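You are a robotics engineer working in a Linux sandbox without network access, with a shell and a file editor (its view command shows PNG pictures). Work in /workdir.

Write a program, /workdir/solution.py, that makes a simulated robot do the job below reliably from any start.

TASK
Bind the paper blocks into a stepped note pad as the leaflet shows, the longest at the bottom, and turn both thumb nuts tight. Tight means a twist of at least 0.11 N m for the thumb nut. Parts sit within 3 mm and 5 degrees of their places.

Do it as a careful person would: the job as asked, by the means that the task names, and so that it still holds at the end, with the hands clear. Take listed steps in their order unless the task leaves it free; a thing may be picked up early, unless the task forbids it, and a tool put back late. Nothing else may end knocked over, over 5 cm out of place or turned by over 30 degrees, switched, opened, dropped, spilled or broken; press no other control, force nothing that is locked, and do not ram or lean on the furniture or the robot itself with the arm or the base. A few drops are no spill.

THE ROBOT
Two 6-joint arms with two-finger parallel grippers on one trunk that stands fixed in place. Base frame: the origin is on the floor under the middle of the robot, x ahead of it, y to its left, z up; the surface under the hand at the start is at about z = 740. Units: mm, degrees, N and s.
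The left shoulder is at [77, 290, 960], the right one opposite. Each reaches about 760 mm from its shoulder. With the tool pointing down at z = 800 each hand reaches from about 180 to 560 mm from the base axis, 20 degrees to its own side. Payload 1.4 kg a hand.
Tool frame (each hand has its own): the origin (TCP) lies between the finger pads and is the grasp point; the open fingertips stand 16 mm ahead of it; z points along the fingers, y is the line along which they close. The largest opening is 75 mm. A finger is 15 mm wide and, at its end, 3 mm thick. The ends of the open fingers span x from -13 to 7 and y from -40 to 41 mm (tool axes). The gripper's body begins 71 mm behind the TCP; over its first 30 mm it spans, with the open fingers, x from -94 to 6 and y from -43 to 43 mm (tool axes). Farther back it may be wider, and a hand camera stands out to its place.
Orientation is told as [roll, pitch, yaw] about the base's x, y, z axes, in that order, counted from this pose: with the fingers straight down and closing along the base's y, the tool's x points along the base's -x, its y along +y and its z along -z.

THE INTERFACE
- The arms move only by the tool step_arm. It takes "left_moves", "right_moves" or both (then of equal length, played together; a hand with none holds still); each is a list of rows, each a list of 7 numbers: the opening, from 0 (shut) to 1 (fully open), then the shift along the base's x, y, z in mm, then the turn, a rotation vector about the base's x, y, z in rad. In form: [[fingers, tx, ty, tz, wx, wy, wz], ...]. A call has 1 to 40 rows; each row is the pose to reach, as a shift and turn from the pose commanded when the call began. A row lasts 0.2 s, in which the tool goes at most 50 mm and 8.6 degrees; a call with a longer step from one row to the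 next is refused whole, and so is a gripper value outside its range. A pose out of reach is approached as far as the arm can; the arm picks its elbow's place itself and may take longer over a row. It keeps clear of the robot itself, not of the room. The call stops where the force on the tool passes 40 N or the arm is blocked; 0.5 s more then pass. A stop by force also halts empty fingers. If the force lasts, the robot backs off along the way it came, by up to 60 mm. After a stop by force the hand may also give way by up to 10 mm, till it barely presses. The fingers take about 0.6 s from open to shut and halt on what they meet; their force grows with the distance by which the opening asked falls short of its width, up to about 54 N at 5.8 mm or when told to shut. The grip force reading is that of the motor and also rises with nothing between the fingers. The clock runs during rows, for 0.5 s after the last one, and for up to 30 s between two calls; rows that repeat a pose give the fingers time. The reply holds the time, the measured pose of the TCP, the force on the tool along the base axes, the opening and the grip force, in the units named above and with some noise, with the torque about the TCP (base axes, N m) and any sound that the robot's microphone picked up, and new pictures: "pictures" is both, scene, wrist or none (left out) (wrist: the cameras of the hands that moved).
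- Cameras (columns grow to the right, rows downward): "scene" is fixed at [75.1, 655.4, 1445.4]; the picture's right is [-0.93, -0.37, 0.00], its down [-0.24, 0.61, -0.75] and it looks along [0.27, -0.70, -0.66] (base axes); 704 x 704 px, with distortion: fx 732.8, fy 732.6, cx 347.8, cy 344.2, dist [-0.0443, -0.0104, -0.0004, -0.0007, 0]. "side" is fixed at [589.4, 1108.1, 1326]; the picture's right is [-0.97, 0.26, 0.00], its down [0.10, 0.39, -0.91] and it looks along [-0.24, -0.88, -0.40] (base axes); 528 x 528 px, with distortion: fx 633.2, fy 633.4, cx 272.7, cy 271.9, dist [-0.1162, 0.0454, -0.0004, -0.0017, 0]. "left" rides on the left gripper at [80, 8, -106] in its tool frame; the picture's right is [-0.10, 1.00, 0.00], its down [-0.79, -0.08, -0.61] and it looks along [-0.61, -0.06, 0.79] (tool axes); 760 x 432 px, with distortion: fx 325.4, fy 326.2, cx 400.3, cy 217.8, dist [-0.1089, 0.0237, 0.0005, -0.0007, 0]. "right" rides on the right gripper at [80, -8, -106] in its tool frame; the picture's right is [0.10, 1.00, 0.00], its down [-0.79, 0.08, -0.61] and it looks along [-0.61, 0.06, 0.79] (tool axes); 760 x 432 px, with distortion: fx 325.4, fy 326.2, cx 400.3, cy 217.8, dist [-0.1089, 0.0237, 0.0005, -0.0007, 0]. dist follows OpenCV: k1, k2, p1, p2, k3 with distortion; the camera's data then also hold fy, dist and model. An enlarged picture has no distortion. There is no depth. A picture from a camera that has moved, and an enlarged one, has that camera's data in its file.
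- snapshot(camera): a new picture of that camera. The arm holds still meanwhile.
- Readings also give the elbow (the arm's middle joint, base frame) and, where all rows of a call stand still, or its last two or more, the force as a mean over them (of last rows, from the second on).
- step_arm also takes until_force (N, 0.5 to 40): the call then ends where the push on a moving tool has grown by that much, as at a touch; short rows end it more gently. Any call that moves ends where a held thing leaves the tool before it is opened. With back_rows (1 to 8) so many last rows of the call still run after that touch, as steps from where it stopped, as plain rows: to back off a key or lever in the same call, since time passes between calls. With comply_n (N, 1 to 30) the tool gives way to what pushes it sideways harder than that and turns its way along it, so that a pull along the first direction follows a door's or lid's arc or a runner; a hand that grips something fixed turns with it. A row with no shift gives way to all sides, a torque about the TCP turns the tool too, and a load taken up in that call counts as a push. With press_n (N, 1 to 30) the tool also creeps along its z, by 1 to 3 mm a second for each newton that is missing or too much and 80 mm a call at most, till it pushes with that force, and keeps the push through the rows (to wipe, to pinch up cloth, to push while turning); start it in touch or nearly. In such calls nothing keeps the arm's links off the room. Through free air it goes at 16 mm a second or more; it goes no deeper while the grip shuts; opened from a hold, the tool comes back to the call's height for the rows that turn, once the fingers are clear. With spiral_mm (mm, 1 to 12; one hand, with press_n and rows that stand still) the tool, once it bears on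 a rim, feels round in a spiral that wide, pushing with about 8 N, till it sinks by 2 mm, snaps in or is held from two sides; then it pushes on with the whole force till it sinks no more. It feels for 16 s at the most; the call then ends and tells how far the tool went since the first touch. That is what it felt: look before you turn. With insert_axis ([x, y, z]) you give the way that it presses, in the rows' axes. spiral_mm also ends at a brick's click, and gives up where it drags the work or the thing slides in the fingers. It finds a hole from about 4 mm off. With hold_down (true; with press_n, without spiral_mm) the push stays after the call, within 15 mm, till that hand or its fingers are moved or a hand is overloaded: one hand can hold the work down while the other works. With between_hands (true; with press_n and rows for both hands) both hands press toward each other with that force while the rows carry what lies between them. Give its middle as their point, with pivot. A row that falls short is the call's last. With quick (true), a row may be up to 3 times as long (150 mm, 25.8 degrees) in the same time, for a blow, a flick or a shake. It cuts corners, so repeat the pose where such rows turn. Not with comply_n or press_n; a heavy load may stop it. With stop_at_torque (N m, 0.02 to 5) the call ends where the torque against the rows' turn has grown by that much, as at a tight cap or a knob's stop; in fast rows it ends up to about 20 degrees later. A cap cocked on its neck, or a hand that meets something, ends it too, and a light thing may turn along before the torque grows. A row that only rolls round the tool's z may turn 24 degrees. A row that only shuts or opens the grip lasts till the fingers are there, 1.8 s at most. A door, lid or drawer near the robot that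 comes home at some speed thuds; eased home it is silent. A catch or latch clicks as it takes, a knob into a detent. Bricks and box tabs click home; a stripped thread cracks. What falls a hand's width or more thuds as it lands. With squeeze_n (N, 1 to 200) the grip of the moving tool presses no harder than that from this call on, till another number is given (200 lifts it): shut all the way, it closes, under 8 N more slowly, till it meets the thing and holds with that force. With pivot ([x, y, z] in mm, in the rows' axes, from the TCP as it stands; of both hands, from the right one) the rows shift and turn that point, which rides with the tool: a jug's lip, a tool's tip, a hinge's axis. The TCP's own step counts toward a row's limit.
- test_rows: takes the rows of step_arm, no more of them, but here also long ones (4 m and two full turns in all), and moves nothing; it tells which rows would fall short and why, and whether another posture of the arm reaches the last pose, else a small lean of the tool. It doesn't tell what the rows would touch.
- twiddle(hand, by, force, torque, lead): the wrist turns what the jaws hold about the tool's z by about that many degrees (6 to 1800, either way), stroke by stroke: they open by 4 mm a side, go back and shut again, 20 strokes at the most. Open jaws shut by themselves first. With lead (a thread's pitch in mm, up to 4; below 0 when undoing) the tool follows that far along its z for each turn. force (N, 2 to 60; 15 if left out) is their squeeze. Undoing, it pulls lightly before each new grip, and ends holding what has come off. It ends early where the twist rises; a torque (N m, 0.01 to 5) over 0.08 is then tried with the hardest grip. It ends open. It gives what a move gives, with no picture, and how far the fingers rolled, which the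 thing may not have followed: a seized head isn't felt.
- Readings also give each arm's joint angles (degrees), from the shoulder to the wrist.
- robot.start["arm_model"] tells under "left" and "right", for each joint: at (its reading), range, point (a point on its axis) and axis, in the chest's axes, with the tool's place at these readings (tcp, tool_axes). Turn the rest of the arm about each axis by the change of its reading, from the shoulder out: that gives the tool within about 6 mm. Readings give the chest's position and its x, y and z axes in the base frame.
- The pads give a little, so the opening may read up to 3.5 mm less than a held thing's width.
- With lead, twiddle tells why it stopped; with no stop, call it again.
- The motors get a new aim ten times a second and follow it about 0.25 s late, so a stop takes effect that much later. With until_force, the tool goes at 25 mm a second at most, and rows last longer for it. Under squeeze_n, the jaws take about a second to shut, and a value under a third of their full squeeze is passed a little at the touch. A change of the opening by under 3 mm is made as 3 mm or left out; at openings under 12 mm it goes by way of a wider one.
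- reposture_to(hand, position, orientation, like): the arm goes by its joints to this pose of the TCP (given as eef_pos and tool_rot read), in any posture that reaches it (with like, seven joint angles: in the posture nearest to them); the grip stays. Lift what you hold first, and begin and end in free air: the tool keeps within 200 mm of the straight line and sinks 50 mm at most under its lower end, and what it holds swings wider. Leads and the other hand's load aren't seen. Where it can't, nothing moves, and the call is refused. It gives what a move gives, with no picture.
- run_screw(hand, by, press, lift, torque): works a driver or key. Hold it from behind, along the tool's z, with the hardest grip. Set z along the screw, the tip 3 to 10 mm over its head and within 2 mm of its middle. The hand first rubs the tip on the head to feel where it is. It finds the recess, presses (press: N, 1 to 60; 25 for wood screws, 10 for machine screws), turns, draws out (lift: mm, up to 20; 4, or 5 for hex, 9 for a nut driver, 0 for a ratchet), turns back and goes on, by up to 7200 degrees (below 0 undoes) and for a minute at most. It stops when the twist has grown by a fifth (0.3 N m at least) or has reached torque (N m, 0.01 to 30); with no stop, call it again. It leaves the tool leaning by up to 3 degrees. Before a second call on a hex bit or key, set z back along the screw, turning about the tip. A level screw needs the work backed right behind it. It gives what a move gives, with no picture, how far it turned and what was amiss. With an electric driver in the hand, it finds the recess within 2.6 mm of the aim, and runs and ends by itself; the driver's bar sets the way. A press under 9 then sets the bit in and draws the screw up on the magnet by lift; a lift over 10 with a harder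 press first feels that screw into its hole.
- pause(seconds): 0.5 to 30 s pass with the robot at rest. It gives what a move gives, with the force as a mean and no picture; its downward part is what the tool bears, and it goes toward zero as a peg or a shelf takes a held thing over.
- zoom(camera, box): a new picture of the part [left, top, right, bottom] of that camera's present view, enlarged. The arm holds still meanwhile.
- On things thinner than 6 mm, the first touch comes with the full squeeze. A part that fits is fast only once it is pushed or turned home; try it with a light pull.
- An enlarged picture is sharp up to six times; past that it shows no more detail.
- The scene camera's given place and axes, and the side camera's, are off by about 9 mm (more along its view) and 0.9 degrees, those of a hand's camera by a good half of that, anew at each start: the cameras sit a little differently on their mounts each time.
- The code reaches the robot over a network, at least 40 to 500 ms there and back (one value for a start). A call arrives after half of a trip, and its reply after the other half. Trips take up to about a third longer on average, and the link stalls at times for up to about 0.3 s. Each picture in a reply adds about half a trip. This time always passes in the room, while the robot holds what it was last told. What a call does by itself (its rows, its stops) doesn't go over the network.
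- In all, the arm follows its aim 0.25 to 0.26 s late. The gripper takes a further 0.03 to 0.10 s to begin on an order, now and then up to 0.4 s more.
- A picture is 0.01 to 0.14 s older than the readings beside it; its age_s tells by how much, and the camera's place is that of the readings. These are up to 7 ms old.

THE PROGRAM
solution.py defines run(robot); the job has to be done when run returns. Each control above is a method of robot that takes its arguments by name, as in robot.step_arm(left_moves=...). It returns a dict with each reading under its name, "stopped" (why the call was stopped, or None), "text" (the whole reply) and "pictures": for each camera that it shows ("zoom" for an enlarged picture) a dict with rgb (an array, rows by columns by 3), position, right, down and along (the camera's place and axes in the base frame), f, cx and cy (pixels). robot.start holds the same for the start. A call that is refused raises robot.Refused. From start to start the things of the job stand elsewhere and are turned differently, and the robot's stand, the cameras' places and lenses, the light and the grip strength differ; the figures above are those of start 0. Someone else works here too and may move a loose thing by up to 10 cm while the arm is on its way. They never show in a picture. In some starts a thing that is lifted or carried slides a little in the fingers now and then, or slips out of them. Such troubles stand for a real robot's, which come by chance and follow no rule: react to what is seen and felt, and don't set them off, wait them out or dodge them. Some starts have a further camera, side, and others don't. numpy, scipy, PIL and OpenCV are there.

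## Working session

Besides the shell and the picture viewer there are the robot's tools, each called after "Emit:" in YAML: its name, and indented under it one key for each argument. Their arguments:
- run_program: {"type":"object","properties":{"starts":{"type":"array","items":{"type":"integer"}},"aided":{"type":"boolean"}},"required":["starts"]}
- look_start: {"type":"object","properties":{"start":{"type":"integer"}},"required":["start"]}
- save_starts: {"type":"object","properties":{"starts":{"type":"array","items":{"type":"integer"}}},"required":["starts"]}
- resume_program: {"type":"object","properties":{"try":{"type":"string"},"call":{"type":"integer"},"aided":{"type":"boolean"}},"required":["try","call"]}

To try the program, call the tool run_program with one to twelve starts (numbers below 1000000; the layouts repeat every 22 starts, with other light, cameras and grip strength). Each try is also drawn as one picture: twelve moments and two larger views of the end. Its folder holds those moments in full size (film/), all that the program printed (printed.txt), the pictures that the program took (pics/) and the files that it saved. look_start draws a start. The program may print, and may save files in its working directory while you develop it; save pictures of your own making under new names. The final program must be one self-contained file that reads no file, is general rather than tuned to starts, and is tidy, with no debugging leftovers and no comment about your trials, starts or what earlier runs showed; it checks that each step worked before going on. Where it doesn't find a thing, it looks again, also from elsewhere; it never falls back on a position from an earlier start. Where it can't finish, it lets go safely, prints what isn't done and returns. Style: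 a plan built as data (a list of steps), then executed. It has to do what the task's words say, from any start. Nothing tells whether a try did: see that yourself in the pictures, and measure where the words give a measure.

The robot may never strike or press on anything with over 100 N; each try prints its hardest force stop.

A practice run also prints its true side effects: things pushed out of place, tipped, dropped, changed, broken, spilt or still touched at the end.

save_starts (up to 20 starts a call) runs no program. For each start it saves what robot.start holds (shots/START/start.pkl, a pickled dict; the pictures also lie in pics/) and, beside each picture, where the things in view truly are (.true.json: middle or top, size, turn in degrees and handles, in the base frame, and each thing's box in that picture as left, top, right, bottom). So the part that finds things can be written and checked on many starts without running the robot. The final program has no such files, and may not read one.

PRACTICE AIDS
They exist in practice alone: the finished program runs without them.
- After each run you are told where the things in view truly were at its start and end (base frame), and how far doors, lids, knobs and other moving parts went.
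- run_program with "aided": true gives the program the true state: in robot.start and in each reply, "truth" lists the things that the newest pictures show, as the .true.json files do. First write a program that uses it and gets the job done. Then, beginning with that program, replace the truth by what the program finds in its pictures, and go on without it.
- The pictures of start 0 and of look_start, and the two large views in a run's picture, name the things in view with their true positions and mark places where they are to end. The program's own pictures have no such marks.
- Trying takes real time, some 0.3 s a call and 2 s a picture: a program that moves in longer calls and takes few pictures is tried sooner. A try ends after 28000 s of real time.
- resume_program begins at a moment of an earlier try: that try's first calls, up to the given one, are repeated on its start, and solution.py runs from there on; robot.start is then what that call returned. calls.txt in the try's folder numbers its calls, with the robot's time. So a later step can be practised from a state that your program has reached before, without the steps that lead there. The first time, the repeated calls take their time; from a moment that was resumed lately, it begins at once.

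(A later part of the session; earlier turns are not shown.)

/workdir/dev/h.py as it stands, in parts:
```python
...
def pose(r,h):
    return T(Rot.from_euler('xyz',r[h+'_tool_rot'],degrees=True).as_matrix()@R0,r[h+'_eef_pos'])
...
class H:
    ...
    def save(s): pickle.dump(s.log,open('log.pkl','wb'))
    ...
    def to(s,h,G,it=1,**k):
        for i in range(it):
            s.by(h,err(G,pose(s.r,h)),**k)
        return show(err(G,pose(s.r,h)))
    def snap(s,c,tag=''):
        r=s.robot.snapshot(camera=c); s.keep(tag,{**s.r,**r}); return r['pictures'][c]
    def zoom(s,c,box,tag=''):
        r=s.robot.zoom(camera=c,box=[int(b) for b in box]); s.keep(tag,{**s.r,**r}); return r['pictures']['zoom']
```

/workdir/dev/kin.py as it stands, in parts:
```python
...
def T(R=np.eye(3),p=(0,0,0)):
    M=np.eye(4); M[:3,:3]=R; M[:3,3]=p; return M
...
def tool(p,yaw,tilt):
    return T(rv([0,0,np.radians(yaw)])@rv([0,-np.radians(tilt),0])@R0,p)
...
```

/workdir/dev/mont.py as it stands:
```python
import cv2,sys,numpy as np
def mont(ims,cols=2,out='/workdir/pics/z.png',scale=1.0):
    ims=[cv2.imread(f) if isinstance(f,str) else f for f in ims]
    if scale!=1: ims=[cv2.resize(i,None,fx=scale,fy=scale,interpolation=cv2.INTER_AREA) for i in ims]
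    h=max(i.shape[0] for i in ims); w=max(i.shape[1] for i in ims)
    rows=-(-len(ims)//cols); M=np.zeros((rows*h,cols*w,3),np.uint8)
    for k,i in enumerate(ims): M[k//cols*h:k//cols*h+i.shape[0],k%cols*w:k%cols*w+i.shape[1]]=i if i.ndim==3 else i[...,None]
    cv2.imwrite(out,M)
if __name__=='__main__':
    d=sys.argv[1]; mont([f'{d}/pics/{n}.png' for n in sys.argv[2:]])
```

View /workdir/pics/z1.png

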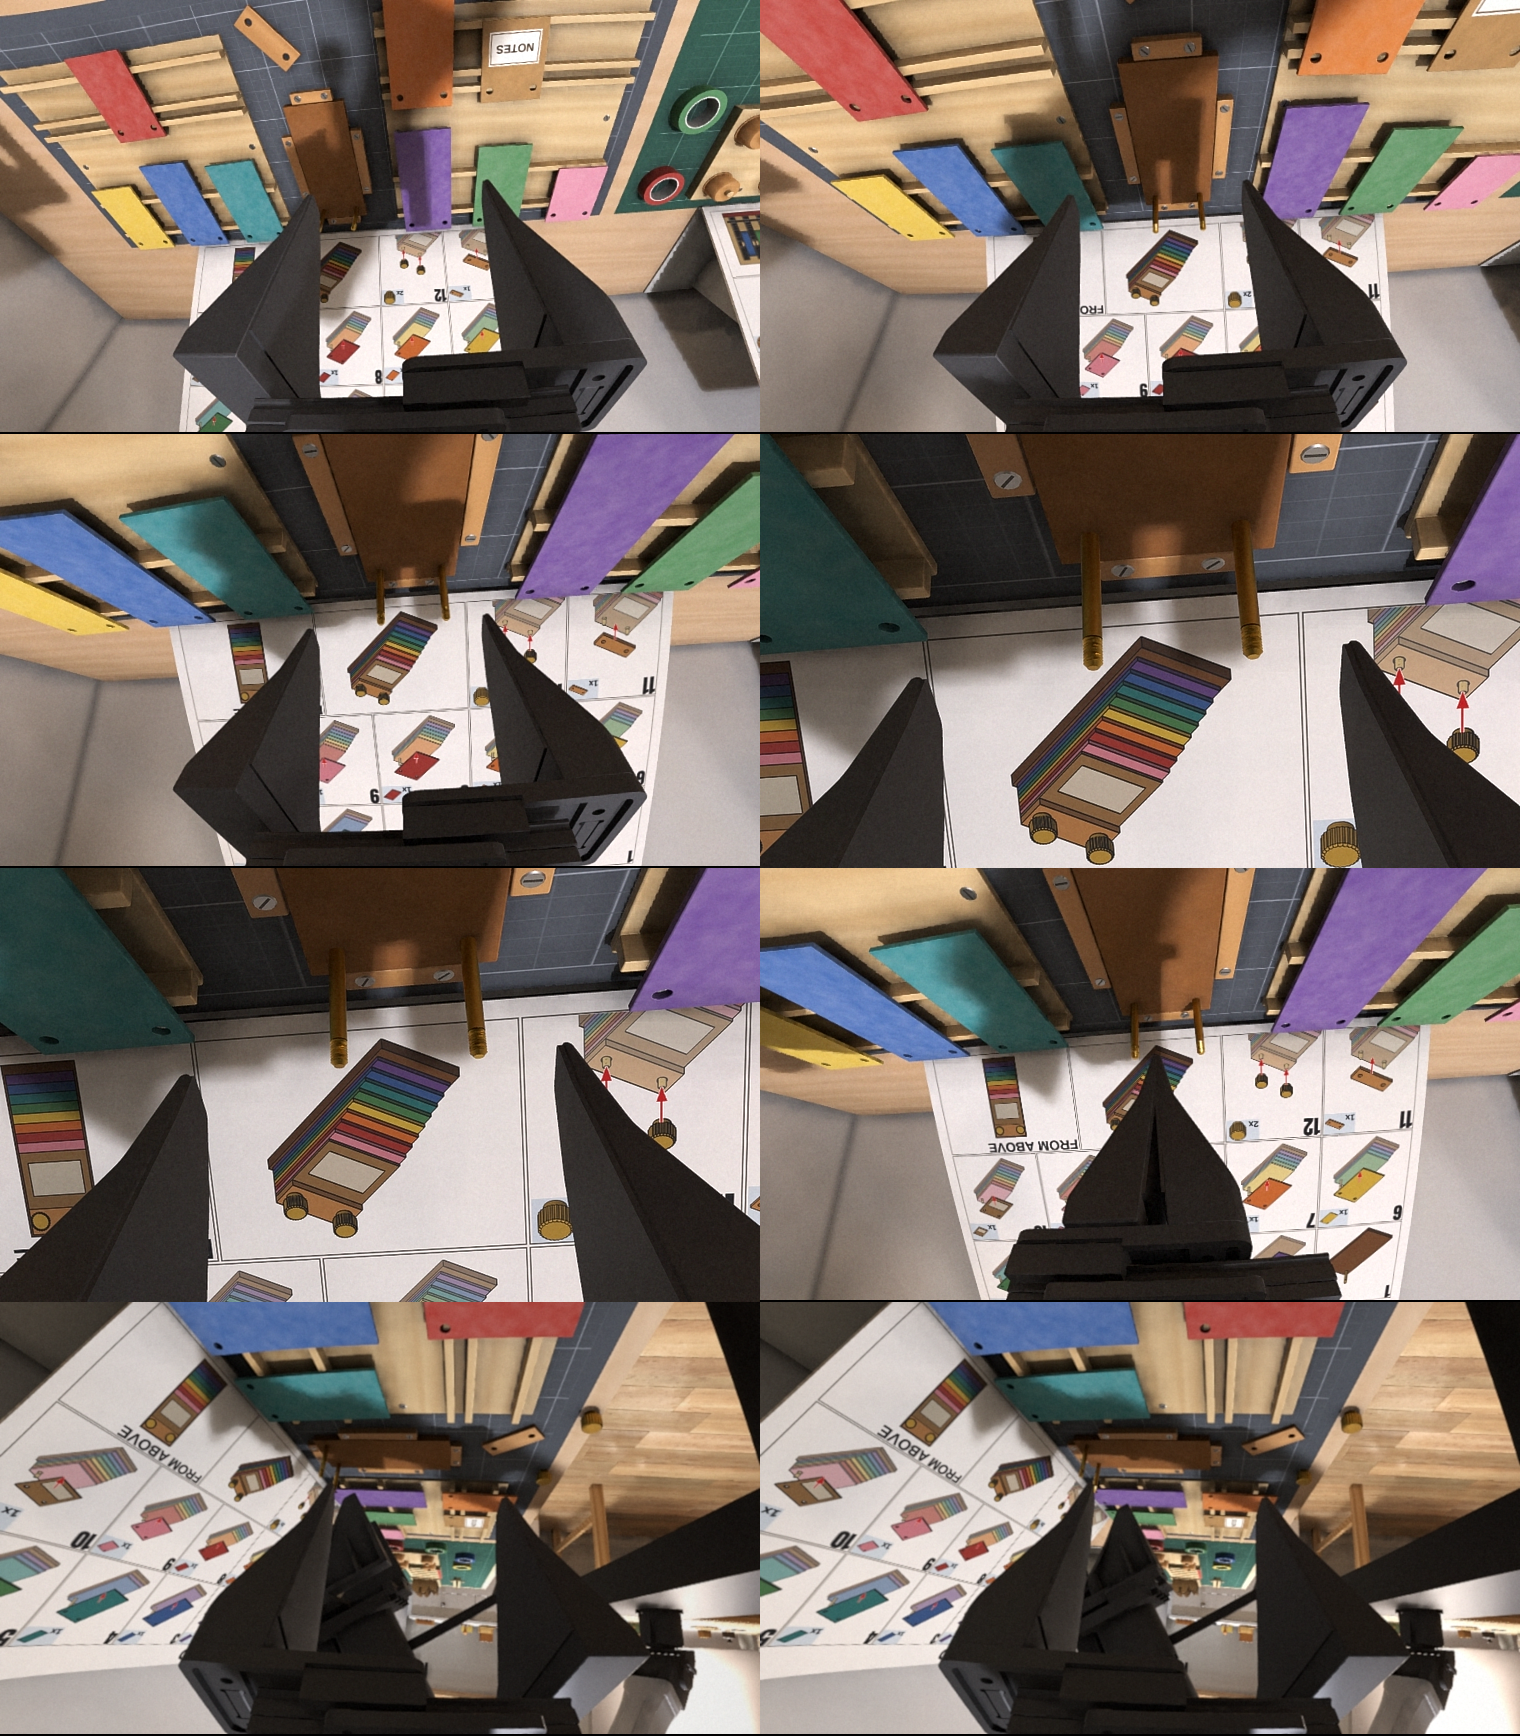

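View /workdir/pics/z.png

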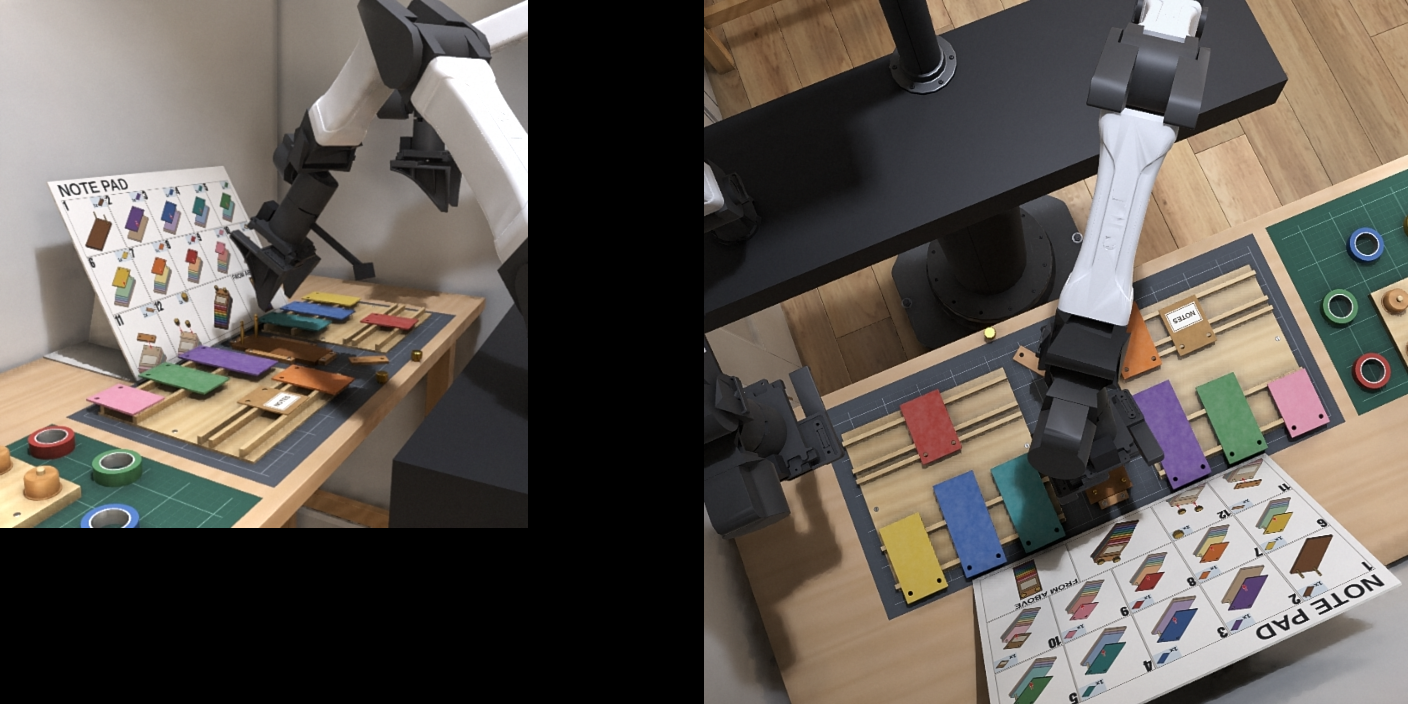

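```bash
cd /workdir; cat > solution.py <<'E'
import sys,os,time
sys.path.insert(0,'/workdir/dev')
from h import *
def proj(c,P):
    d=np.array(P)-c['position']; z=d@c['along']; return np.array([c['cx']+c['f']*(d@c['right'])/z,c['cy']+c['f']*(d@c['down'])/z])
def run(robot):
    s=H(robot)
    pu=[t for t in robot.start['truth'] if t['name']=='back board'][0]['centre']; bx,by=pu[:2]
    s.to('right',tool((200,-520,1000),-45,0)); s.to('left',tool((200,520,1000),45,0))
    sc=s.snap('scene','scene')
    for v in (-250,-125,0,125,250):
        for u in (-130,20):
            p=proj(sc,(bx+u,by+v,745)); s.zoom('scene',[p[0]-90,p[1]-90,p[0]+90,p[1]+90],'tile')
    rng=np.random.default_rng(0)
    for h,sg in (('left',1),('right',-1)):
        s.to(h,tool((300,sg*250,950),0,0))
        for (u,v,z,y,t) in [(-120,200,930,0,0),(-40,200,900,0,10),(-100,120,850,0,0),(-100,0,900,0,0),(-150,0,830,-30,10),(-40,0,830,0,20),(20,0,820,0,30),(40,10,815,-30,35),(40,20,815,-60,35),(40,20,815,10,35),(0,100,810,0,25),(0,260,810,0,25),(-100,180,810,0,10),(-100,180,850,70,0),(-100,180,850,-70,0),(-200,100,900,0,-15)]:
            e=s.to(h,tool((bx+u,by+sg*v,z),sg*y,t),it=2)
            print(h,u,v,z,y,t,e,s.r[h+'_joint angles'])
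            s.snap(h,'cal')
        s.to(h,tool((300,sg*250,950),0,0)); s.to(h,tool((200,sg*520,1000),sg*45,0))
    s.save()
E
```

```text
(no output)
```

Emit:
run_program:
  starts: [8,21]
  aided: true

```text
start 8: the program ran to its end; ended at 170 s after 115 calls; force stops 0; side effects: none; picture: runs/006_start8/film.png
truly, at the start (base frame, mm): purple paper block middle [520.0, 166.0, 755.0], turned -87.0 degrees; blue paper block middle [526.0, -125.0, 755.0], turned -91.0 degrees; teal paper block middle [530.0, -45.0, 755.0], turned -89.0 degrees; green paper block middle [534.0, 246.0, 755.0], turned -91.0 degrees; yellow paper block middle [543.0, -207.0, 755.0], turned -85.0 degrees; orange paper block middle [385.0, 165.0, 755.0], turned -91.0 degrees; red paper block middle [389.0, -126.0, 755.0], turned -89.0 degrees; pink paper block middle [550.0, 328.0, 755.0], turned -91.0 degrees; front cover middle [396.0, 257.0, 755.0], turned -88.0 degrees; binding bar middle [386.0, -196.0, 746.0], turned -98.0 degrees; thumb nut middle [310.0, 39.0, 747.0], turned -78.0 degrees; thumb nut middle [372.0, 98.0, 747.0], turned -163.0 degrees; back board middle [493.0, 60.0, 763.0], turned -90.0 degrees; green tape roll middle [455.0, 450.0, 747.0], turned -90.0 degrees; leaflet middle [691.0, 60.0, 873.0], turned -90.0 degrees; red tape roll middle [552.0, 450.0, 747.0], turned -90.0 degrees
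truly, at the end (base frame, mm): purple paper block middle [520.0, 166.0, 755.0], turned -87.0 degrees; blue paper block middle [526.0, -125.0, 755.0], turned -91.0 degrees; teal paper block middle [530.0, -45.0, 755.0], turned -89.0 degrees; green paper block middle [534.0, 246.0, 755.0], turned -91.0 degrees; yellow paper block middle [543.0, -207.0, 755.0], turned -85.0 degrees; orange paper block middle [385.0, 165.0, 755.0], turned -91.0 degrees; red paper block middle [389.0, -126.0, 755.0], turned -89.0 degrees; pink paper block middle [550.0, 328.0, 755.0], turned -91.0 degrees; front cover middle [396.0, 257.0, 755.0], turned -88.0 degrees; binding bar middle [386.0, -196.0, 746.0], turned -98.0 degrees; thumb nut middle [310.0, 39.0, 747.0], turned -78.0 degrees; thumb nut middle [372.0, 98.0, 747.0], turned -163.0 degrees; blue tape roll middle [390.0, 525.0, 747.0], turned -90.0 degrees; green tape roll middle [455.0, 450.0, 747.0], turned -90.0 degrees; wooden core middle [479.0, 522.0, 761.0], turned -90.0 degrees; wooden core middle [551.0, 522.0, 761.0], turned -90.0 degrees
0.0, 82.0, 24.0, 68.4, -33.7]
left 40 20 815 10 35 [-0.1  0.6  0.5 -0.   0.   0. ] [29.1, 45.7, 0.0, 82.1, 23.6, 111.3, 33.7]
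left 0 100 810 0 25 [ 1.6  -0.6   1.4  -0.64 -0.2   0.11] [19.4, 36.7, 0.0, 97.0, 23.0, 98.4, 17.3]
left 0 260 810 0 25 [-0.7   0.5  -0.3   0.27  0.1   0.03] [-2.9, 32.1, 0.0, 104.5, 18.3, 88.6, -2.5]
left -100 180 810 0 10 [ 0.2   0.6  -1.9   0.3   0.   -0.25] [9.8, 25.1, 0.0, 113.2, 31.8, 91.5, 9.9]
left -100 180 850 70 0 [-1.2   0.9  -2.    0.1   0.28  0.1 ] [3.2, 22.8, 0.0, 107.1, 49.8, 90.0, 73.1]
left -100 180 850 -70 0 [-0.2   0.2  -0.6   0.13 -0.06  0.  ] [16.2, 25.7, 0.0, 103.1, 51.2, 89.8, -53.8]
left -200 100 900 0 -15 [ 1.8   0.6  -1.2   0.1  -0.    0.07] [23.9, 23.4, 0.0, 98.9, 71.5, 83.9, 23.1]
right -120 200 930 0 0 [-0.9  0.9 -0.4  0.5 -0.1  0.1] [24.1, 27.5, 0.0, 81.7, 71.1, 90.4, 24.2]
right -40 200 900 0 10 [-1.1 -0.9 -0.3  0.   0.3  0. ] [21.5, 36.0, 0.0, 74.3, 60.1, 93.7, 21.2]
right -100 120 850 0 0 [-0.4  0.   1.5  0.2 -0.1  0.3] [32.5, 43.9, 0.0, 73.9, 62.3, 90.1, 32.8]
right -100 0 900 0 0 [ 1.6 23.1 10.3 -0.6  0.3 -0. ] [41.8, 62.6, 0.0, 30.0, 86.8, 89.7, 41.9]
right -150 0 830 -30 10 [-0.7   0.8  -2.2  -0.33  0.38  0.08] [51.1, 47.0, 0.0, 71.4, 51.7, 93.7, 20.8]
right -40 0 830 0 20 [-0.1   1.5   0.5   0.28  0.    0.  ] [43.6, 61.0, 0.0, 46.4, 58.1, 103.8, 41.8]
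right 20 0 820 0 30 [-0.3   0.3   0.6   0.09  0.   -0.15] [41.4, 66.8, 0.0, 39.5, 50.3, 109.3, 37.2]
right 40 10 815 -30 35 [ 0.7   0.4   0.9   0.12 -0.05 -0.24] [37.2, 57.7, 0.0, 60.9, 26.8, 94.1, 5.7]
right 40 20 815 -60 35 [ 0.3   0.    0.7  -0.21 -0.35 -0.09] [32.9, 58.6, 0.0, 58.7, 30.9, 74.5, -22.6]
right 40 20 815 10 35 [-0.5  -0.2   0.6   0.32 -0.06 -0.07] [40.2, 66.8, 0.0, 41.6, 47.7, 116.3, 44.4]
right 0 100 810 0 25 [ 2.    0.    3.1   0.18 -0.4  -0.22] [32.9, 48.2, 0.0, 76.5, 34.3, 103.2, 30.3]
right 0 260 810 0 25 [ 0.2  -0.3   0.3  -0.18 -0.1   0.02] [13.9, 34.4, 0.0, 100.7, 20.6, 95.7, 12.8]
right -100 180 810 0 10 [-0.8  -1.   -2.9  -0.2   0.3  -0.04] [27.4, 32.3, 0.0, 101.4, 37.1, 94.6, 27.0]
right -100 180 850 70 0 [ 1.3   0.3   1.5   0.07 -0.19  0.2 ] [21.7, 28.1, 0.0, 100.0, 52.1, 90.0, 91.9]
right -100 180 850 -70 0 [ 0.3   0.5  -0.1  -0.01 -0.32  0.3 ] [32.3, 36.0, 0.0, 87.0, 57.3, 89.8, -37.4]
right -200 100 900 0 -15 [ 0.5  -0.3  -0.8   0.19 -0.2  -0.35] [39.3, 37.2, 0.0, 77.5, 77.4, 80.6, 38.0]
STOP stopped in row 8 (right hand): the arm was blocked (forearm on something outside); the commanded pose is now the measured one

start 21: the program ran to its end; ended at 133 s after 115 calls; force stops 0; side effects: none; picture: runs/006_start21/film.png
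truly, at the start (base frame, mm): purple paper block middle [522.0, 113.0, 755.0], turned -89.0 degrees; blue paper block middle [526.0, -175.0, 755.0], turned -91.0 degrees; teal paper block middle [530.0, -95.0, 755.0], turned -89.0 degrees; green paper block middle [534.0, 196.0, 755.0], turned -91.0 degrees; yellow paper block middle [538.0, -259.0, 755.0], turned -89.0 degrees; orange paper block middle [385.0, 115.0, 755.0], turned -91.0 degrees; red paper block middle [389.0, -176.0, 755.0], turned -89.0 degrees; pink paper block middle [549.0, 276.0, 755.0], turned -90.0 degrees; front cover middle [397.0, 196.0, 755.0], turned -89.0 degrees; binding bar middle [349.0, -53.0, 751.0], turned -59.0 degrees; thumb nut middle [389.0, 34.0, 747.0], turned 54.0 degrees; thumb nut middle [345.0, 39.0, 747.0], turned -155.0 degrees; back board middle [493.0, 10.0, 763.0], turned -90.0 degrees; green tape roll middle [455.0, 400.0, 747.0], turned -90.0 degrees; leaflet middle [691.0, 10.0, 873.0], turned -90.0 degrees; blue tape roll middle [390.0, 475.0, 747.0], turned -90.0 degrees
truly, at the end (base frame, mm): purple paper block middle [522.0, 113.0, 755.0], turned -89.0 degrees; blue paper block middle [526.0, -175.0, 755.0], turned -91.0 degrees; teal paper block middle [530.0, -95.0, 755.0], turned -89.0 degrees; green paper block middle [534.0, 196.0, 755.0], turned -91.0 degrees; yellow paper block middle [538.0, -259.0, 755.0], turned -89.0 degrees; orange paper block middle [385.0, 115.0, 755.0], turned -91.0 degrees; red paper block middle [389.0, -176.0, 755.0], turned -89.0 degrees; pink paper block middle [549.0, 276.0, 755.0], turned -90.0 degrees; front cover middle [397.0, 196.0, 755.0], turned -89.0 degrees; binding bar middle [349.0, -53.0, 751.0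], turned -59.0 degrees; thumb nut middle [389.0, 34.0, 747.0], turned 54.0 degrees; thumb nut middle [345.0, 39.0, 747.0], turned -155.0 degrees; blue tape roll middle [390.0, 475.0, 747.0], turned -90.0 degrees; yellow tape roll middle [395.0, 565.0, 747.0], turned -90.0 degrees; wooden core middle [479.0, 548.0, 761.0], turned -90.0 degrees; wooden core middle [479.0, 472.0, 761.0], turned -90.0 degrees
 0.0, 74.3, 25.5, 70.9, -29.1]
left 40 20 815 10 35 [-0.1  -0.5   0.1   0.1  -0.08 -0.24] [34.0, 52.0, 0.0, 70.3, 31.2, 113.5, 38.7]
left 0 100 810 0 25 [ 0.2   0.1   0.3   0.27  0.   -0.17] [25.2, 40.3, 0.0, 90.4, 26.3, 100.2, 23.4]
left 0 260 810 0 25 [ 0.1  -0.9   0.7  -0.09 -0.2   0.06] [4.2, 32.4, 0.0, 104.3, 18.6, 91.8, 3.7]
left -100 180 810 0 10 [ 1.6   1.4  -2.5   0.1   0.1   0.12] [17.8, 26.9, 0.0, 110.1, 33.3, 93.0, 17.5]
left -100 180 850 70 0 [ 2.1  -0.6   0.8  -0.3  -0.53  0.2 ] [11.2, 24.3, 0.0, 105.6, 50.6, 90.2, 81.1]
left -100 180 850 -70 0 [ 0.5  -0.7  -0.4   0.07 -0.19 -0.  ] [23.4, 29.0, 0.0, 98.2, 53.0, 89.9, -46.6]
left -200 100 900 0 -15 [ 2.   -0.5  -0.2  -0.19 -0.2  -0.05] [30.9, 28.2, 0.0, 92.0, 73.0, 82.4, 30.1]
right -120 200 930 0 0 [-1.2 -1.1  0.3  0.2  0.  -0.2] [17.3, 23.5, 0.0, 87.6, 69.0, 90.2, 17.1]
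right -40 200 900 0 10 [-3.1   0.4  -1.2  -0.29  0.3   0.25] [14.9, 32.4, 0.0, 79.9, 57.7, 92.4, 15.0]
right -100 120 850 0 0 [ 0.9  0.   1.2 -0.2 -0.2  0.1] [26.7, 38.0, 0.0, 84.1, 58.0, 89.7, 26.8]
right -100 0 900 0 0 [ 0.  -0.2  2.2  0.5 -0.1 -0.1] [39.6, 56.3, 0.0, 40.3, 83.8, 90.3, 39.5]
right -150 0 830 -30 10 [ 0.3  -0.2   0.2   0.04  0.14  0.12] [47.1, 38.9, 0.0, 86.1, 45.4, 93.1, 16.9]
right -40 0 830 0 20 [-0.1  0.  -0.3  0.   0.   0.2] [39.4, 50.1, 0.0, 66.6, 47.6, 102.6, 37.8]
right 20 0 820 0 30 [-1.4   0.    3.4   0.09  0.2  -0.05] [37.2, 55.3, 0.0, 62.4, 37.4, 107.7, 33.2]
right 40 10 815 -30 35 [-0.1   1.    0.8   0.21  0.12 -0.03] [32.6, 50.4, 0.0, 74.7, 20.0, 91.7, 2.0]
right 40 20 815 -60 35 [ 1.6  -0.3   0.1  -0.29 -0.3   0.01] [28.3, 51.6, 0.0, 71.6, 26.0, 72.1, -26.6]
right 40 20 815 10 35 [ 0.4  -1.8  -1.1   0.1   0.08 -0.24] [36.2, 55.1, 0.0, 64.1, 34.7, 114.4, 40.1]
right 0 100 810 0 25 [ 0.7  -0.3   0.4  -0.09 -0.3  -0.14] [27.5, 42.4, 0.0, 86.5, 28.8, 101.0, 25.2]
right 0 260 810 0 25 [-0.9  0.5 -2.1  0.   0.2  0. ] [7.0, 32.4, 0.0, 103.7, 18.9, 93.0, 6.4]
right -100 180 810 0 10 [ 0.7   0.4   1.3  -0.2  -0.2   0.17] [20.4, 28.9, 0.0, 108.0, 33.9, 93.2, 20.2]
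right -100 180 850 70 0 [ 0.8   0.1  -0.8   0.22 -0.03  0.3 ] [14.4, 24.8, 0.0, 104.4, 50.8, 90.2, 84.6]
right -100 180 850 -70 0 [ 2.2   0.8   0.2   0.28 -0.1  -0.1 ] [26.4, 30.5, 0.0, 96.0, 53.7, 90.2, -43.7]
right -200 100 900 0 -15 [ 0.6  -0.4  -0.4   0.1  -0.2  -0.13] [33.5, 30.7, 0.0, 88.2, 74.0, 81.7, 32.4]
STOP stopped in row 9 (right hand): the arm was blocked (forearm on something outside); the commanded pose is now the measured one
```

```bash
cd /workdir; grep -n STOP runs/006_start*/printed.txt; ls runs/006_start8/film; python3 - <<'E'
import sys; sys.path.insert(0,'dev')
from mont import *
import pickle,glob
L=pickle.load(open('runs/006_start8/log.pkl','rb'))
print(L[-1][1]['text'])
ims=[cv2.imread(f) for f in sorted(glob.glob('runs/006_start8/film/*'))[-2:]]
ims+=[r['pictures']['scene']['rgb'][...,::-1] for t,r,c in L if t=='scene']
mont(ims,3)
E
```

```text
runs/006_start21/printed.txt:1:STOP stopped in row 14 (right hand): the arm was blocked (forearm on something outside); the commanded pose is now the measured one
runs/006_start21/printed.txt:34:STOP stopped in row 9 (right hand): the arm was blocked (forearm on something outside); the commanded pose is now the measured one
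runs/006_start8/printed.txt:1:STOP stopped in row 13 (right hand): the arm was blocked (forearm on something outside); the commanded pose is now the measured one
runs/006_start8/printed.txt:34:STOP stopped in row 8 (right hand): the arm was blocked (forearm on something outside); the commanded pose is now the measured one
00_0s.png
01_7s.png
02_23s.png
03_35s.png
04_55s.png
05_66s.png
06_85s.png
07_97s.png
08_115s.png
09_132s.png
10_159s.png
11_170s.png
time: 169.7
left_eef_pos: [197.9, 521.5, 1000.4]
left_tool_rot: [0.7, -0.6, 44.9]
left_wrist_force: [0.2, -1.8, -0.6]
left_torque: [0.0, 0.02, 0.04]
left_opening: 75.1
left_finger_force: 0.1
left_joint angles: [-55.9, 6.4, 0.0, 93.1, 79.8, 90.5, -11.0]
left_elbow: [87.9, 341.2, 1222.2]
right_eef_pos: [251.0, -360.0, 982.1]
right_tool_rot: [7.7, 1.6, -15.1]
right_wrist_force: [-1.9, 3.5, -2.8]
right_torque: [0.06, -0.02, 0.05]
right_opening: 75.1
right_finger_force: 0.1
right_joint angles: [-22.0, -4.0, 0.0, 108.7, 77.9, 82.6, -7.0]
right_elbow: [60.8, -301.1, 1223.1]
right joints allow a turn about the tool's z of: [130.0, -120.0]
the right forearm leant on something, up to 42 N
chest position: [0.2, 0.1, 960.0]
chest axes: [[1.0, -0.0001, 0.0], [0.0001, 1.0, -0.0002], [0.0, 0.0002, 1.0]]
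hardest press of base, trunk or arm so far: 41 N
stops so far: 2
stopped in row 8 (right hand): the arm was blocked (forearm on something outside); the commanded pose is now the measured one
```

View /workdir/pics/z.png

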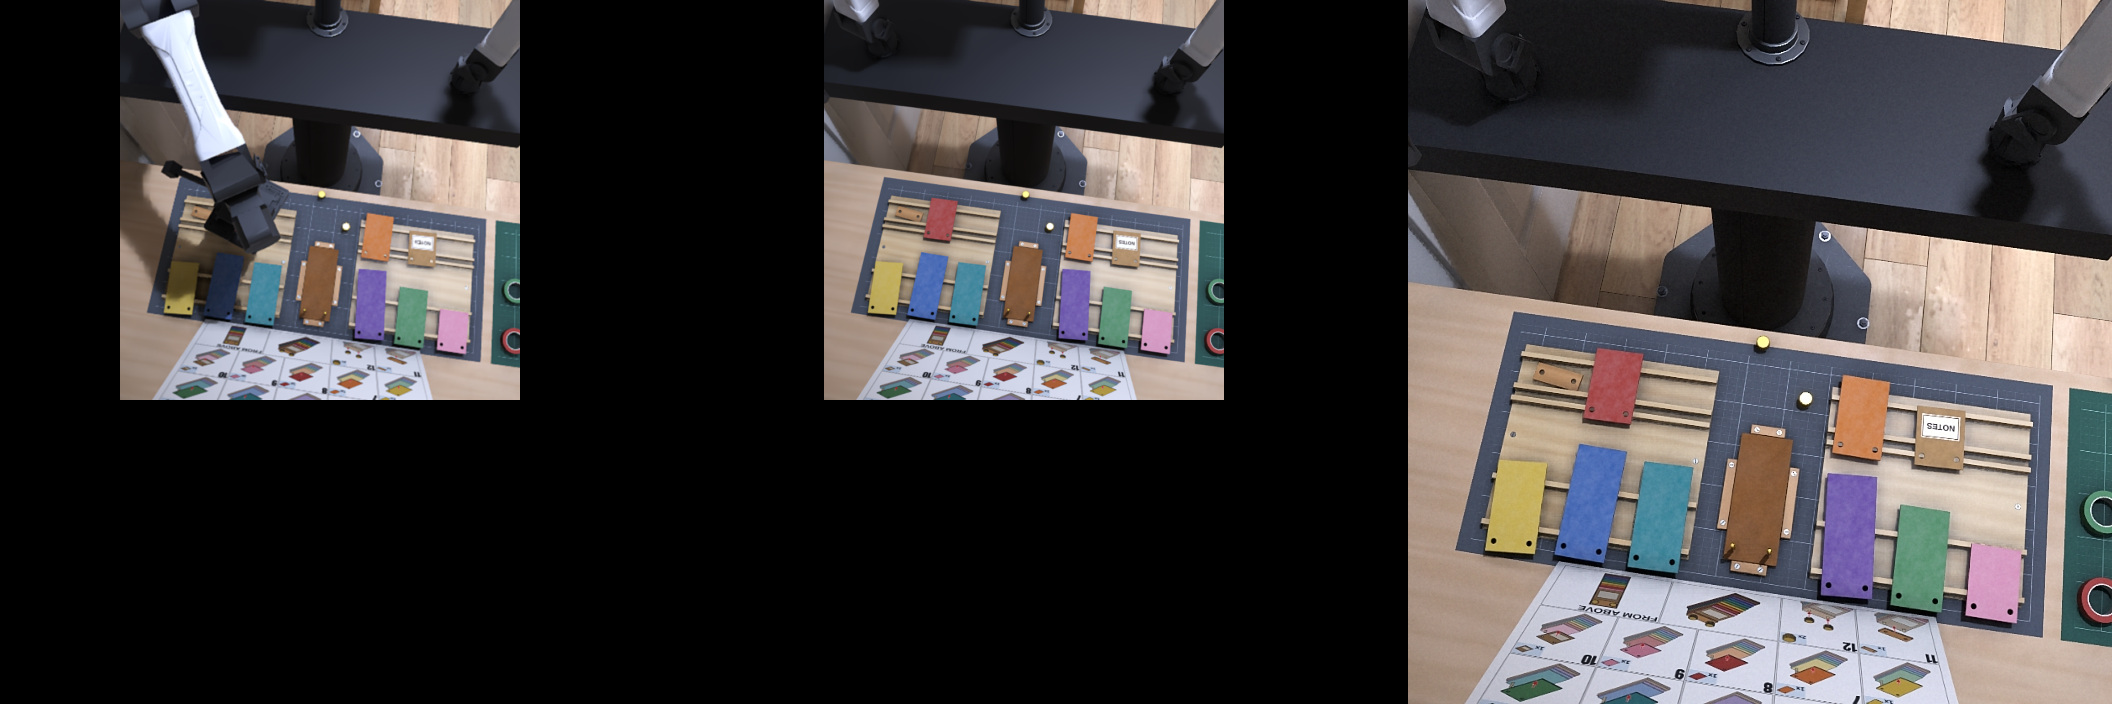

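```bash
cd /workdir; cat > dev/cam.py <<'E'
import numpy as np, cv2
from kin import *
class Pic:
    def __init__(s,d):
        s.rgb=d['rgb']; s.K=np.array([d['f'],d.get('fy',d['f']),d['cx'],d['cy']],float)
        s.dist=np.array(d.get('dist',np.zeros(5)),float)
        R=Rot.from_matrix(np.array([d['right'],d['down'],d['along']]).T).as_matrix()
        s.read=T(R,d['position']); s.pose=s.read.copy()
    def proj(s,P,pose=None):
        C=s.pose if pose is None else pose
        d=(np.asarray(P,float)-C[:3,3])@C[:3,:3]
        z=np.maximum(d[...,2],1e-3); x=d[...,0]/z; y=d[...,1]/z
        k1,k2,p1,p2,k3=s.dist; r2=np.minimum(x*x+y*y,3.0); g=1+r2*(k1+r2*(k2+r2*k3))
        xd=x*g+2*p1*x*y+p2*(r2+2*x*x); yd=y*g+p1*(r2+2*y*y)+2*p2*x*y
        return np.stack([xd*s.K[0]+s.K[2],yd*s.K[1]+s.K[3]],-1)
    def ray(s,px):
        px=np.asarray(px,float); K=np.array([[s.K[0],0,s.K[2]],[0,s.K[1],s.K[3]],[0,0,1]])
        n=cv2.undistortPointsIter(px.reshape(-1,1,2),K,s.dist,None,None,(3,30,1e-9)).reshape(px.shape)
        return np.concatenate([n,np.ones(px.shape[:-1]+(1,))],-1)@s.pose[:3,:3].T
    def hit(s,px,z):
        d=s.ray(px); o=s.pose[:3,3]; return o+d*((z-o[2])/d[...,2])[...,None]
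    def ortho(s,u0,u1,v0,v1,z,res):
        U,V=np.meshgrid(np.arange(u1,u0,-res),np.arange(v1,v0,-res),indexing='ij')
        p=s.proj(np.stack([U,V,np.full_like(U,z,dtype=float)],-1)).astype(np.float32)
        return cv2.remap(s.rgb,p[...,0],p[...,1],cv2.INTER_LINEAR)
def gridmark(im,u1,v1,res,step=20):
    im=np.ascontiguousarray(im)
    for u in range(-400,400,step):
        r=int(round((u1-u)/res))
        if 0<=r<im.shape[0]: cv2.line(im,(0,r),(8,r),(255,255,0),1); cv2.putText(im,str(u),(10,r+4),0,0.35,(255,255,0),1)
    for v in range(-700,700,step):
        c=int(round((v1-v)/res))
        if 0<=c<im.shape[1]: cv2.line(im,(c,0),(c,8),(255,255,0),1); cv2.putText(im,str(v),(c-10,20),0,0.35,(255,255,0),1)
    return im
E
python3 - <<'E'
import sys; sys.path.insert(0,'dev')
from cam import *; from mont import *
L=pickle.load(open('runs/006_start8/log.pkl','rb'))
Jinv=np.linalg.inv(T(p=(493,60,740)))
tiles=[Pic(r['pictures']['zoom']) for t,r,c in L if t=='tile']
print(tiles[0].read)
M=0
for p in tiles:
    p.pose=Jinv@p.read
    o=p.ortho(-220.,130.,-360.,360.,0,0.4); M=np.maximum(M,o)
cv2.imwrite('pics/z.png',gridmark(M,130,360,0.4)[...,::-1])
E
```

```text
[[-1.34023773e-01  9.43352991e-01 -3.03517319e-01  6.27900000e+02]
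 [ 9.90978117e-01  1.27575479e-01 -4.10715147e-02  7.03000000e+01]
 [-2.35687818e-05 -3.06283580e-01 -9.51940317e-01  1.72290000e+03]
 [ 0.00000000e+00  0.00000000e+00  0.00000000e+00  1.00000000e+00]]
```

View /workdir/pics/z.png

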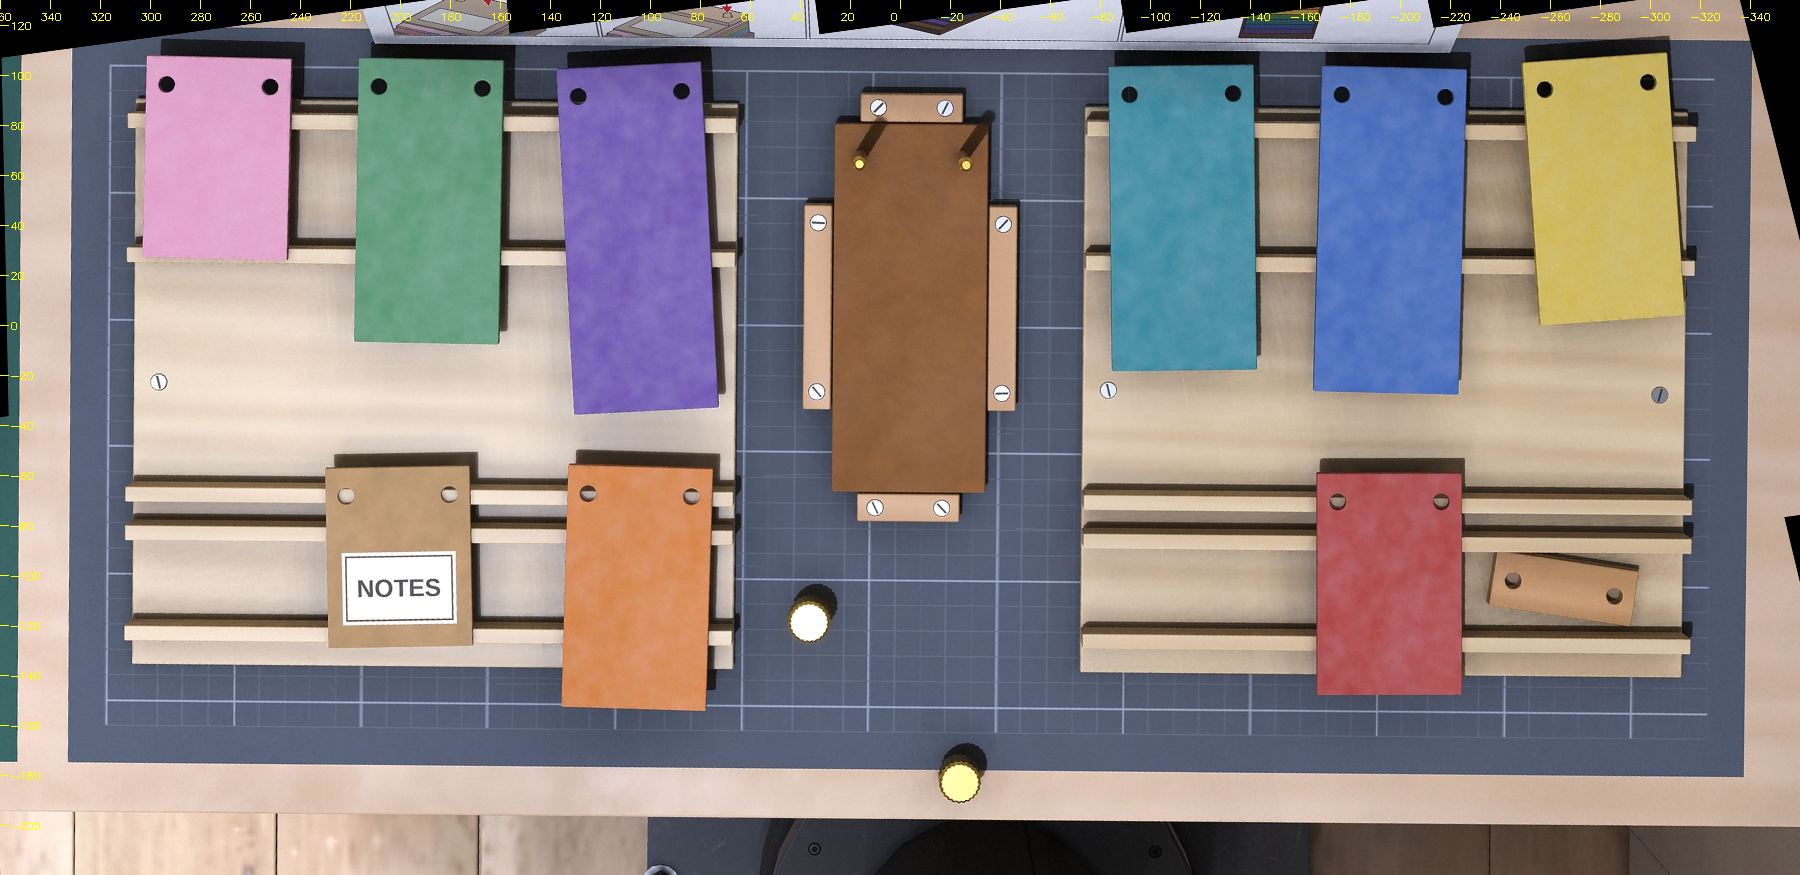

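```bash
cd /workdir; cat > dev/edge.py <<'E'
from cam import *
def seg(a,b,step,n=None,trim=1.0):
    a,b=np.array(a,float),np.array(b,float); L=np.linalg.norm(b-a); d=(b-a)/L
    n=n or max(1,int(round(L/step))); t=trim+(L-2*trim)*(np.arange(n)+.5)/n
    return np.c_[a+t[:,None]*d,np.tile(d,(n,1))]
def circle(c,r,n):
    a=np.arange(n)*2*np.pi/n
    return np.c_[c[0]+r*np.cos(a),c[1]+r*np.sin(a),np.full(n,c[2]),-np.sin(a),np.cos(a),np.zeros(n)]
def box_edges(b,step,ns=None):
    u0,u1,v0,v1,z0,z1=b; c=[(u0,v0),(u1,v0),(u1,v1),(u0,v1)]; out=[]
    for i in range(4):
        n=None if ns is None else ns[i%2]
        for z in (z1,z0): out.append(seg((*c[i],z),(*c[(i+1)%4],z),step,n))
    return np.vstack(out)
def hidden(P,eye,boxes):
    B=np.array(boxes,float); lo=B[:,0::2]+.15; hi=B[:,1::2]-.15
    d=(eye-P); d=np.where(abs(d)<1e-6,1e-6,d)[:,None]
    t0=(lo-P[:,None])/d; t1=(hi-P[:,None])/d
    a=np.minimum(t0,t1).max(2); b=np.maximum(t0,t1).min(2)
    return ((a<b)&(b>0)&(a<1)).any(1)
def prep(pic,blur=0.7):
    if not hasattr(pic,'img'): pic.img=cv2.GaussianBlur(np.log(pic.rgb.astype(np.float32)+20),(0,0),blur)
    return pic.img
def profiles(pic,E,pose,reach,ridge,along=2):
    p=pic.proj(E[:,:3],pose); t=pic.proj(E[:,:3]+.1*E[:,3:6],pose)-p; t/=np.linalg.norm(t,axis=1)[:,None]+1e-9
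    n=np.c_[-t[:,1],t[:,0]]; s=np.arange(-reach-2,reach+2.01,.5); img=prep(pic); acc=0
    for k in range(-along,along+1):
        q=(p[:,None]+k*t[:,None]+s[None,:,None]*n[:,None]).astype(np.float32)
        acc=acc+cv2.remap(img,q[...,0],q[...,1],cv2.INTER_CUBIC,borderMode=cv2.BORDER_REPLICATE)
    acc/=2*along+1
    g=np.linalg.norm(acc[:,5:-3]-acc[:,3:-5],axis=2)
    m=acc.sum(2); r=np.maximum(0,np.minimum(m[:,4:-4]-m[:,8:],m[:,4:-4]-m[:,:-8]))
    r2=np.maximum(0,2*m[:,4:-4]-m[:,8:]-m[:,:-8])*(r>0)*.3
    g=np.where(ridge[:,None],r2,g); s=s[4:-4]
    a,b,c=g[:,:-2],g[:,1:-1],g[:,2:]
    pk=(b>a)&(b>=c); off=s[1:-1]+.25*(a-c)/np.where(pk,a-2*b+c,-1)*pk
    w=pk*b**2/(b**2+.08**2)*(b>.03)
    return p,n,off,w
def twist(x): return T(rv(x[3:]),x[:3])
def fitpose(pic,E,ridge,pose,sig=(6,4,3,2,1.5,1,.7,.7),prior=(20,20,20,.05,.05,.05)):
    p0=pose.copy(); h,w_=pic.rgb.shape[:2]
    for sg in sig:
        px=pic.proj(E[:,:3],pose); z=(E[:,:3]-pose[:3,3])@pose[:3,2]
        ok=(z>20)&(px[:,0]>4)&(px[:,0]<w_-4)&(px[:,1]>4)&(px[:,1]<h-4)
        if hasattr(pic,'mask'): ok[ok]=pic.mask[px[ok,1].astype(int),px[ok,0].astype(int)]>0
        e=E[ok]; p,n,off,w=profiles(pic,e,pose,int(np.ceil(2.5*sg))+1,ridge[ok])
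        eps=np.array([.1,.1,.1,.001,.001,.001])
        J=np.stack([((pic.proj(e[:,:3],pose@twist(np.eye(6)[k]*eps[k]))-p)*n).sum(1)/eps[k] for k in range(6)],1)
        x=np.zeros(6); D=np.linalg.inv(p0)@pose; x0=np.r_[D[:3,3],Rot.from_matrix(D[:3,:3]).as_rotvec()]; Pi=np.diag(1/np.array(prior)**2)
        for it in range(6):
            k=w*np.exp(-.5*((off-(J@x)[:,None])/sg)**2); m=k.sum(1); y=(k*off).sum(1)/(m+1e-9); W=m/(m+.15)
            Hh=(J.T*W)@J/(sg**2*4)+Pi; x=np.linalg.solve(Hh,(J.T*W)@y/(sg**2*4)-Pi@x0)
        pose=pose@twist(x)
    return pose,dict(ok=ok,J=J,y=y-J@x,W=W,n=n,p=p,H=Hh)
def draw(pic,E,pose,info=None,sc=2):
    im=cv2.resize(pic.rgb[...,::-1],None,fx=sc,fy=sc,interpolation=cv2.INTER_CUBIC)
    e=E if info is None else E[info['ok']]
    for i,p in enumerate(pic.proj(e[:,:3],pose)):
        c=(0,255,0) if info is None or info['W'][i]>.5 else (0,0,255)
        if abs(p).max()<5000: cv2.circle(im,(int(round((p[0]+.5)*sc-.5)),int(round((p[1]+.5)*sc-.5))),1,c,-1)
    return im
E
cat > dev/jig.py <<'E'
from edge import *
PAR=dict(mu0=-182,mu1=108,mv=330,gu=-7,gv=15,ru0=-141,ru1=80,rv0=69,rv1=305,rz=4,r0=76,r1=23,r2=-72,r3=-87,r4=-126,rw=3,rh=14,
 bl=72,bw=30,bz=8,c0=30.5,c1=42,cl=40,cz=6,e0=72.5,e1=84,el=20,tu=-202,mz=0,pu=61,pv=20,pz=46,pr=2.5,pt=1.5)
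def jig(a,eye):
    B=[]; E=[]
    def box(b,ns): B.append(b); E.append(box_edges(b,0,ns))
    for s in (1,-1):
        v=sorted((s*a['rv0'],s*a['rv1']))
        box((a['ru0'],a['ru1'],*v,0,a['rz']),(40,40))
        for k in range(5): box((a['r%d'%k]-a['rw'],a['r%d'%k]+a['rw'],*v,a['rz'],a['rh']),(2,25))
        box((-a['cl'],a['cl'],*sorted((s*a['c0'],s*a['c1'])),0,a['cz']),(20,3))
        box((*sorted((s*a['e0'],s*a['e1'])),-a['el'],a['el'],0,a['cz']),(3,10))
        E.append(circle((a['pu'],s*a['pv'],a['pz']),a['pt'],6))
        c=np.array([a['pu'],s*a['pv'],0]); d=np.cross(eye-c,[0,0,1]); d/=np.linalg.norm(d)
        for t in (1,-1): E.append(seg(c+t*a['pr']*d+[0,0,10],c+t*a['pr']*d+[0,0,38],0,8))
    box((-a['bl'],a['bl'],-a['bw'],a['bw'],0,a['bz']),(40,16))
    c=[(a['mu0'],-a['mv']),(a['mu1'],-a['mv']),(a['mu1'],a['mv']),(a['mu0'],a['mv'])]
    for i in range(4): E.append(seg((*c[i],a['mz']),(*c[(i+1)%4],a['mz']),0,[40,80][i%2]))
    E.append(seg((a['tu'],-400,0),(a['tu'],400,0),0,80))
    n=sum(map(len,E))
    for k in range(-3,3): E.append(seg((a['gu']+50*k,-315,a['mz']),(a['gu']+50*k,315,a['mz']),0,100))
    for k in range(-6,7): E.append(seg((-167,a['gv']+50*k,a['mz']),(93,a['gv']+50*k,a['mz']),0,45))
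    E=np.vstack(E); return E,np.arange(len(E))>=n,B
E
python3 - <<'E'
import sys; sys.path.insert(0,'dev')
from jig import *; from mont import *
np.set_printoptions(precision=2,suppress=True,linewidth=170)
L=pickle.load(open('runs/006_start8/log.pkl','rb'))
Jinv=np.linalg.inv(T(p=(493,60,740)))
p=[Pic(r['pictures']['scene']) for t,r,c in L if t=='scene'][0]
pose=Jinv@p.read; pose[:3,3]+=[-7,4,0]
E,rg,B=jig(PAR,pose[:3,3]); v=~hidden(E[:,:3],pose[:3,3],B)
pose,info=fitpose(p,E[v],rg[v],pose,sig=(8,6,6,4,4,3,2,1.5,1,.7,.7))
print(pose,info['W'].mean())
cv2.imwrite('pics/z.png',draw(p,E[v],pose,info,3)[880:1950,100:2000])
E
```

```text
[[ -0.14   0.94  -0.31 133.29]
 [  0.99   0.14  -0.05  16.7 ]
 [ -0.    -0.31  -0.95 966.35]
 [  0.     0.     0.     1.  ]] 0.6443372969382329
```

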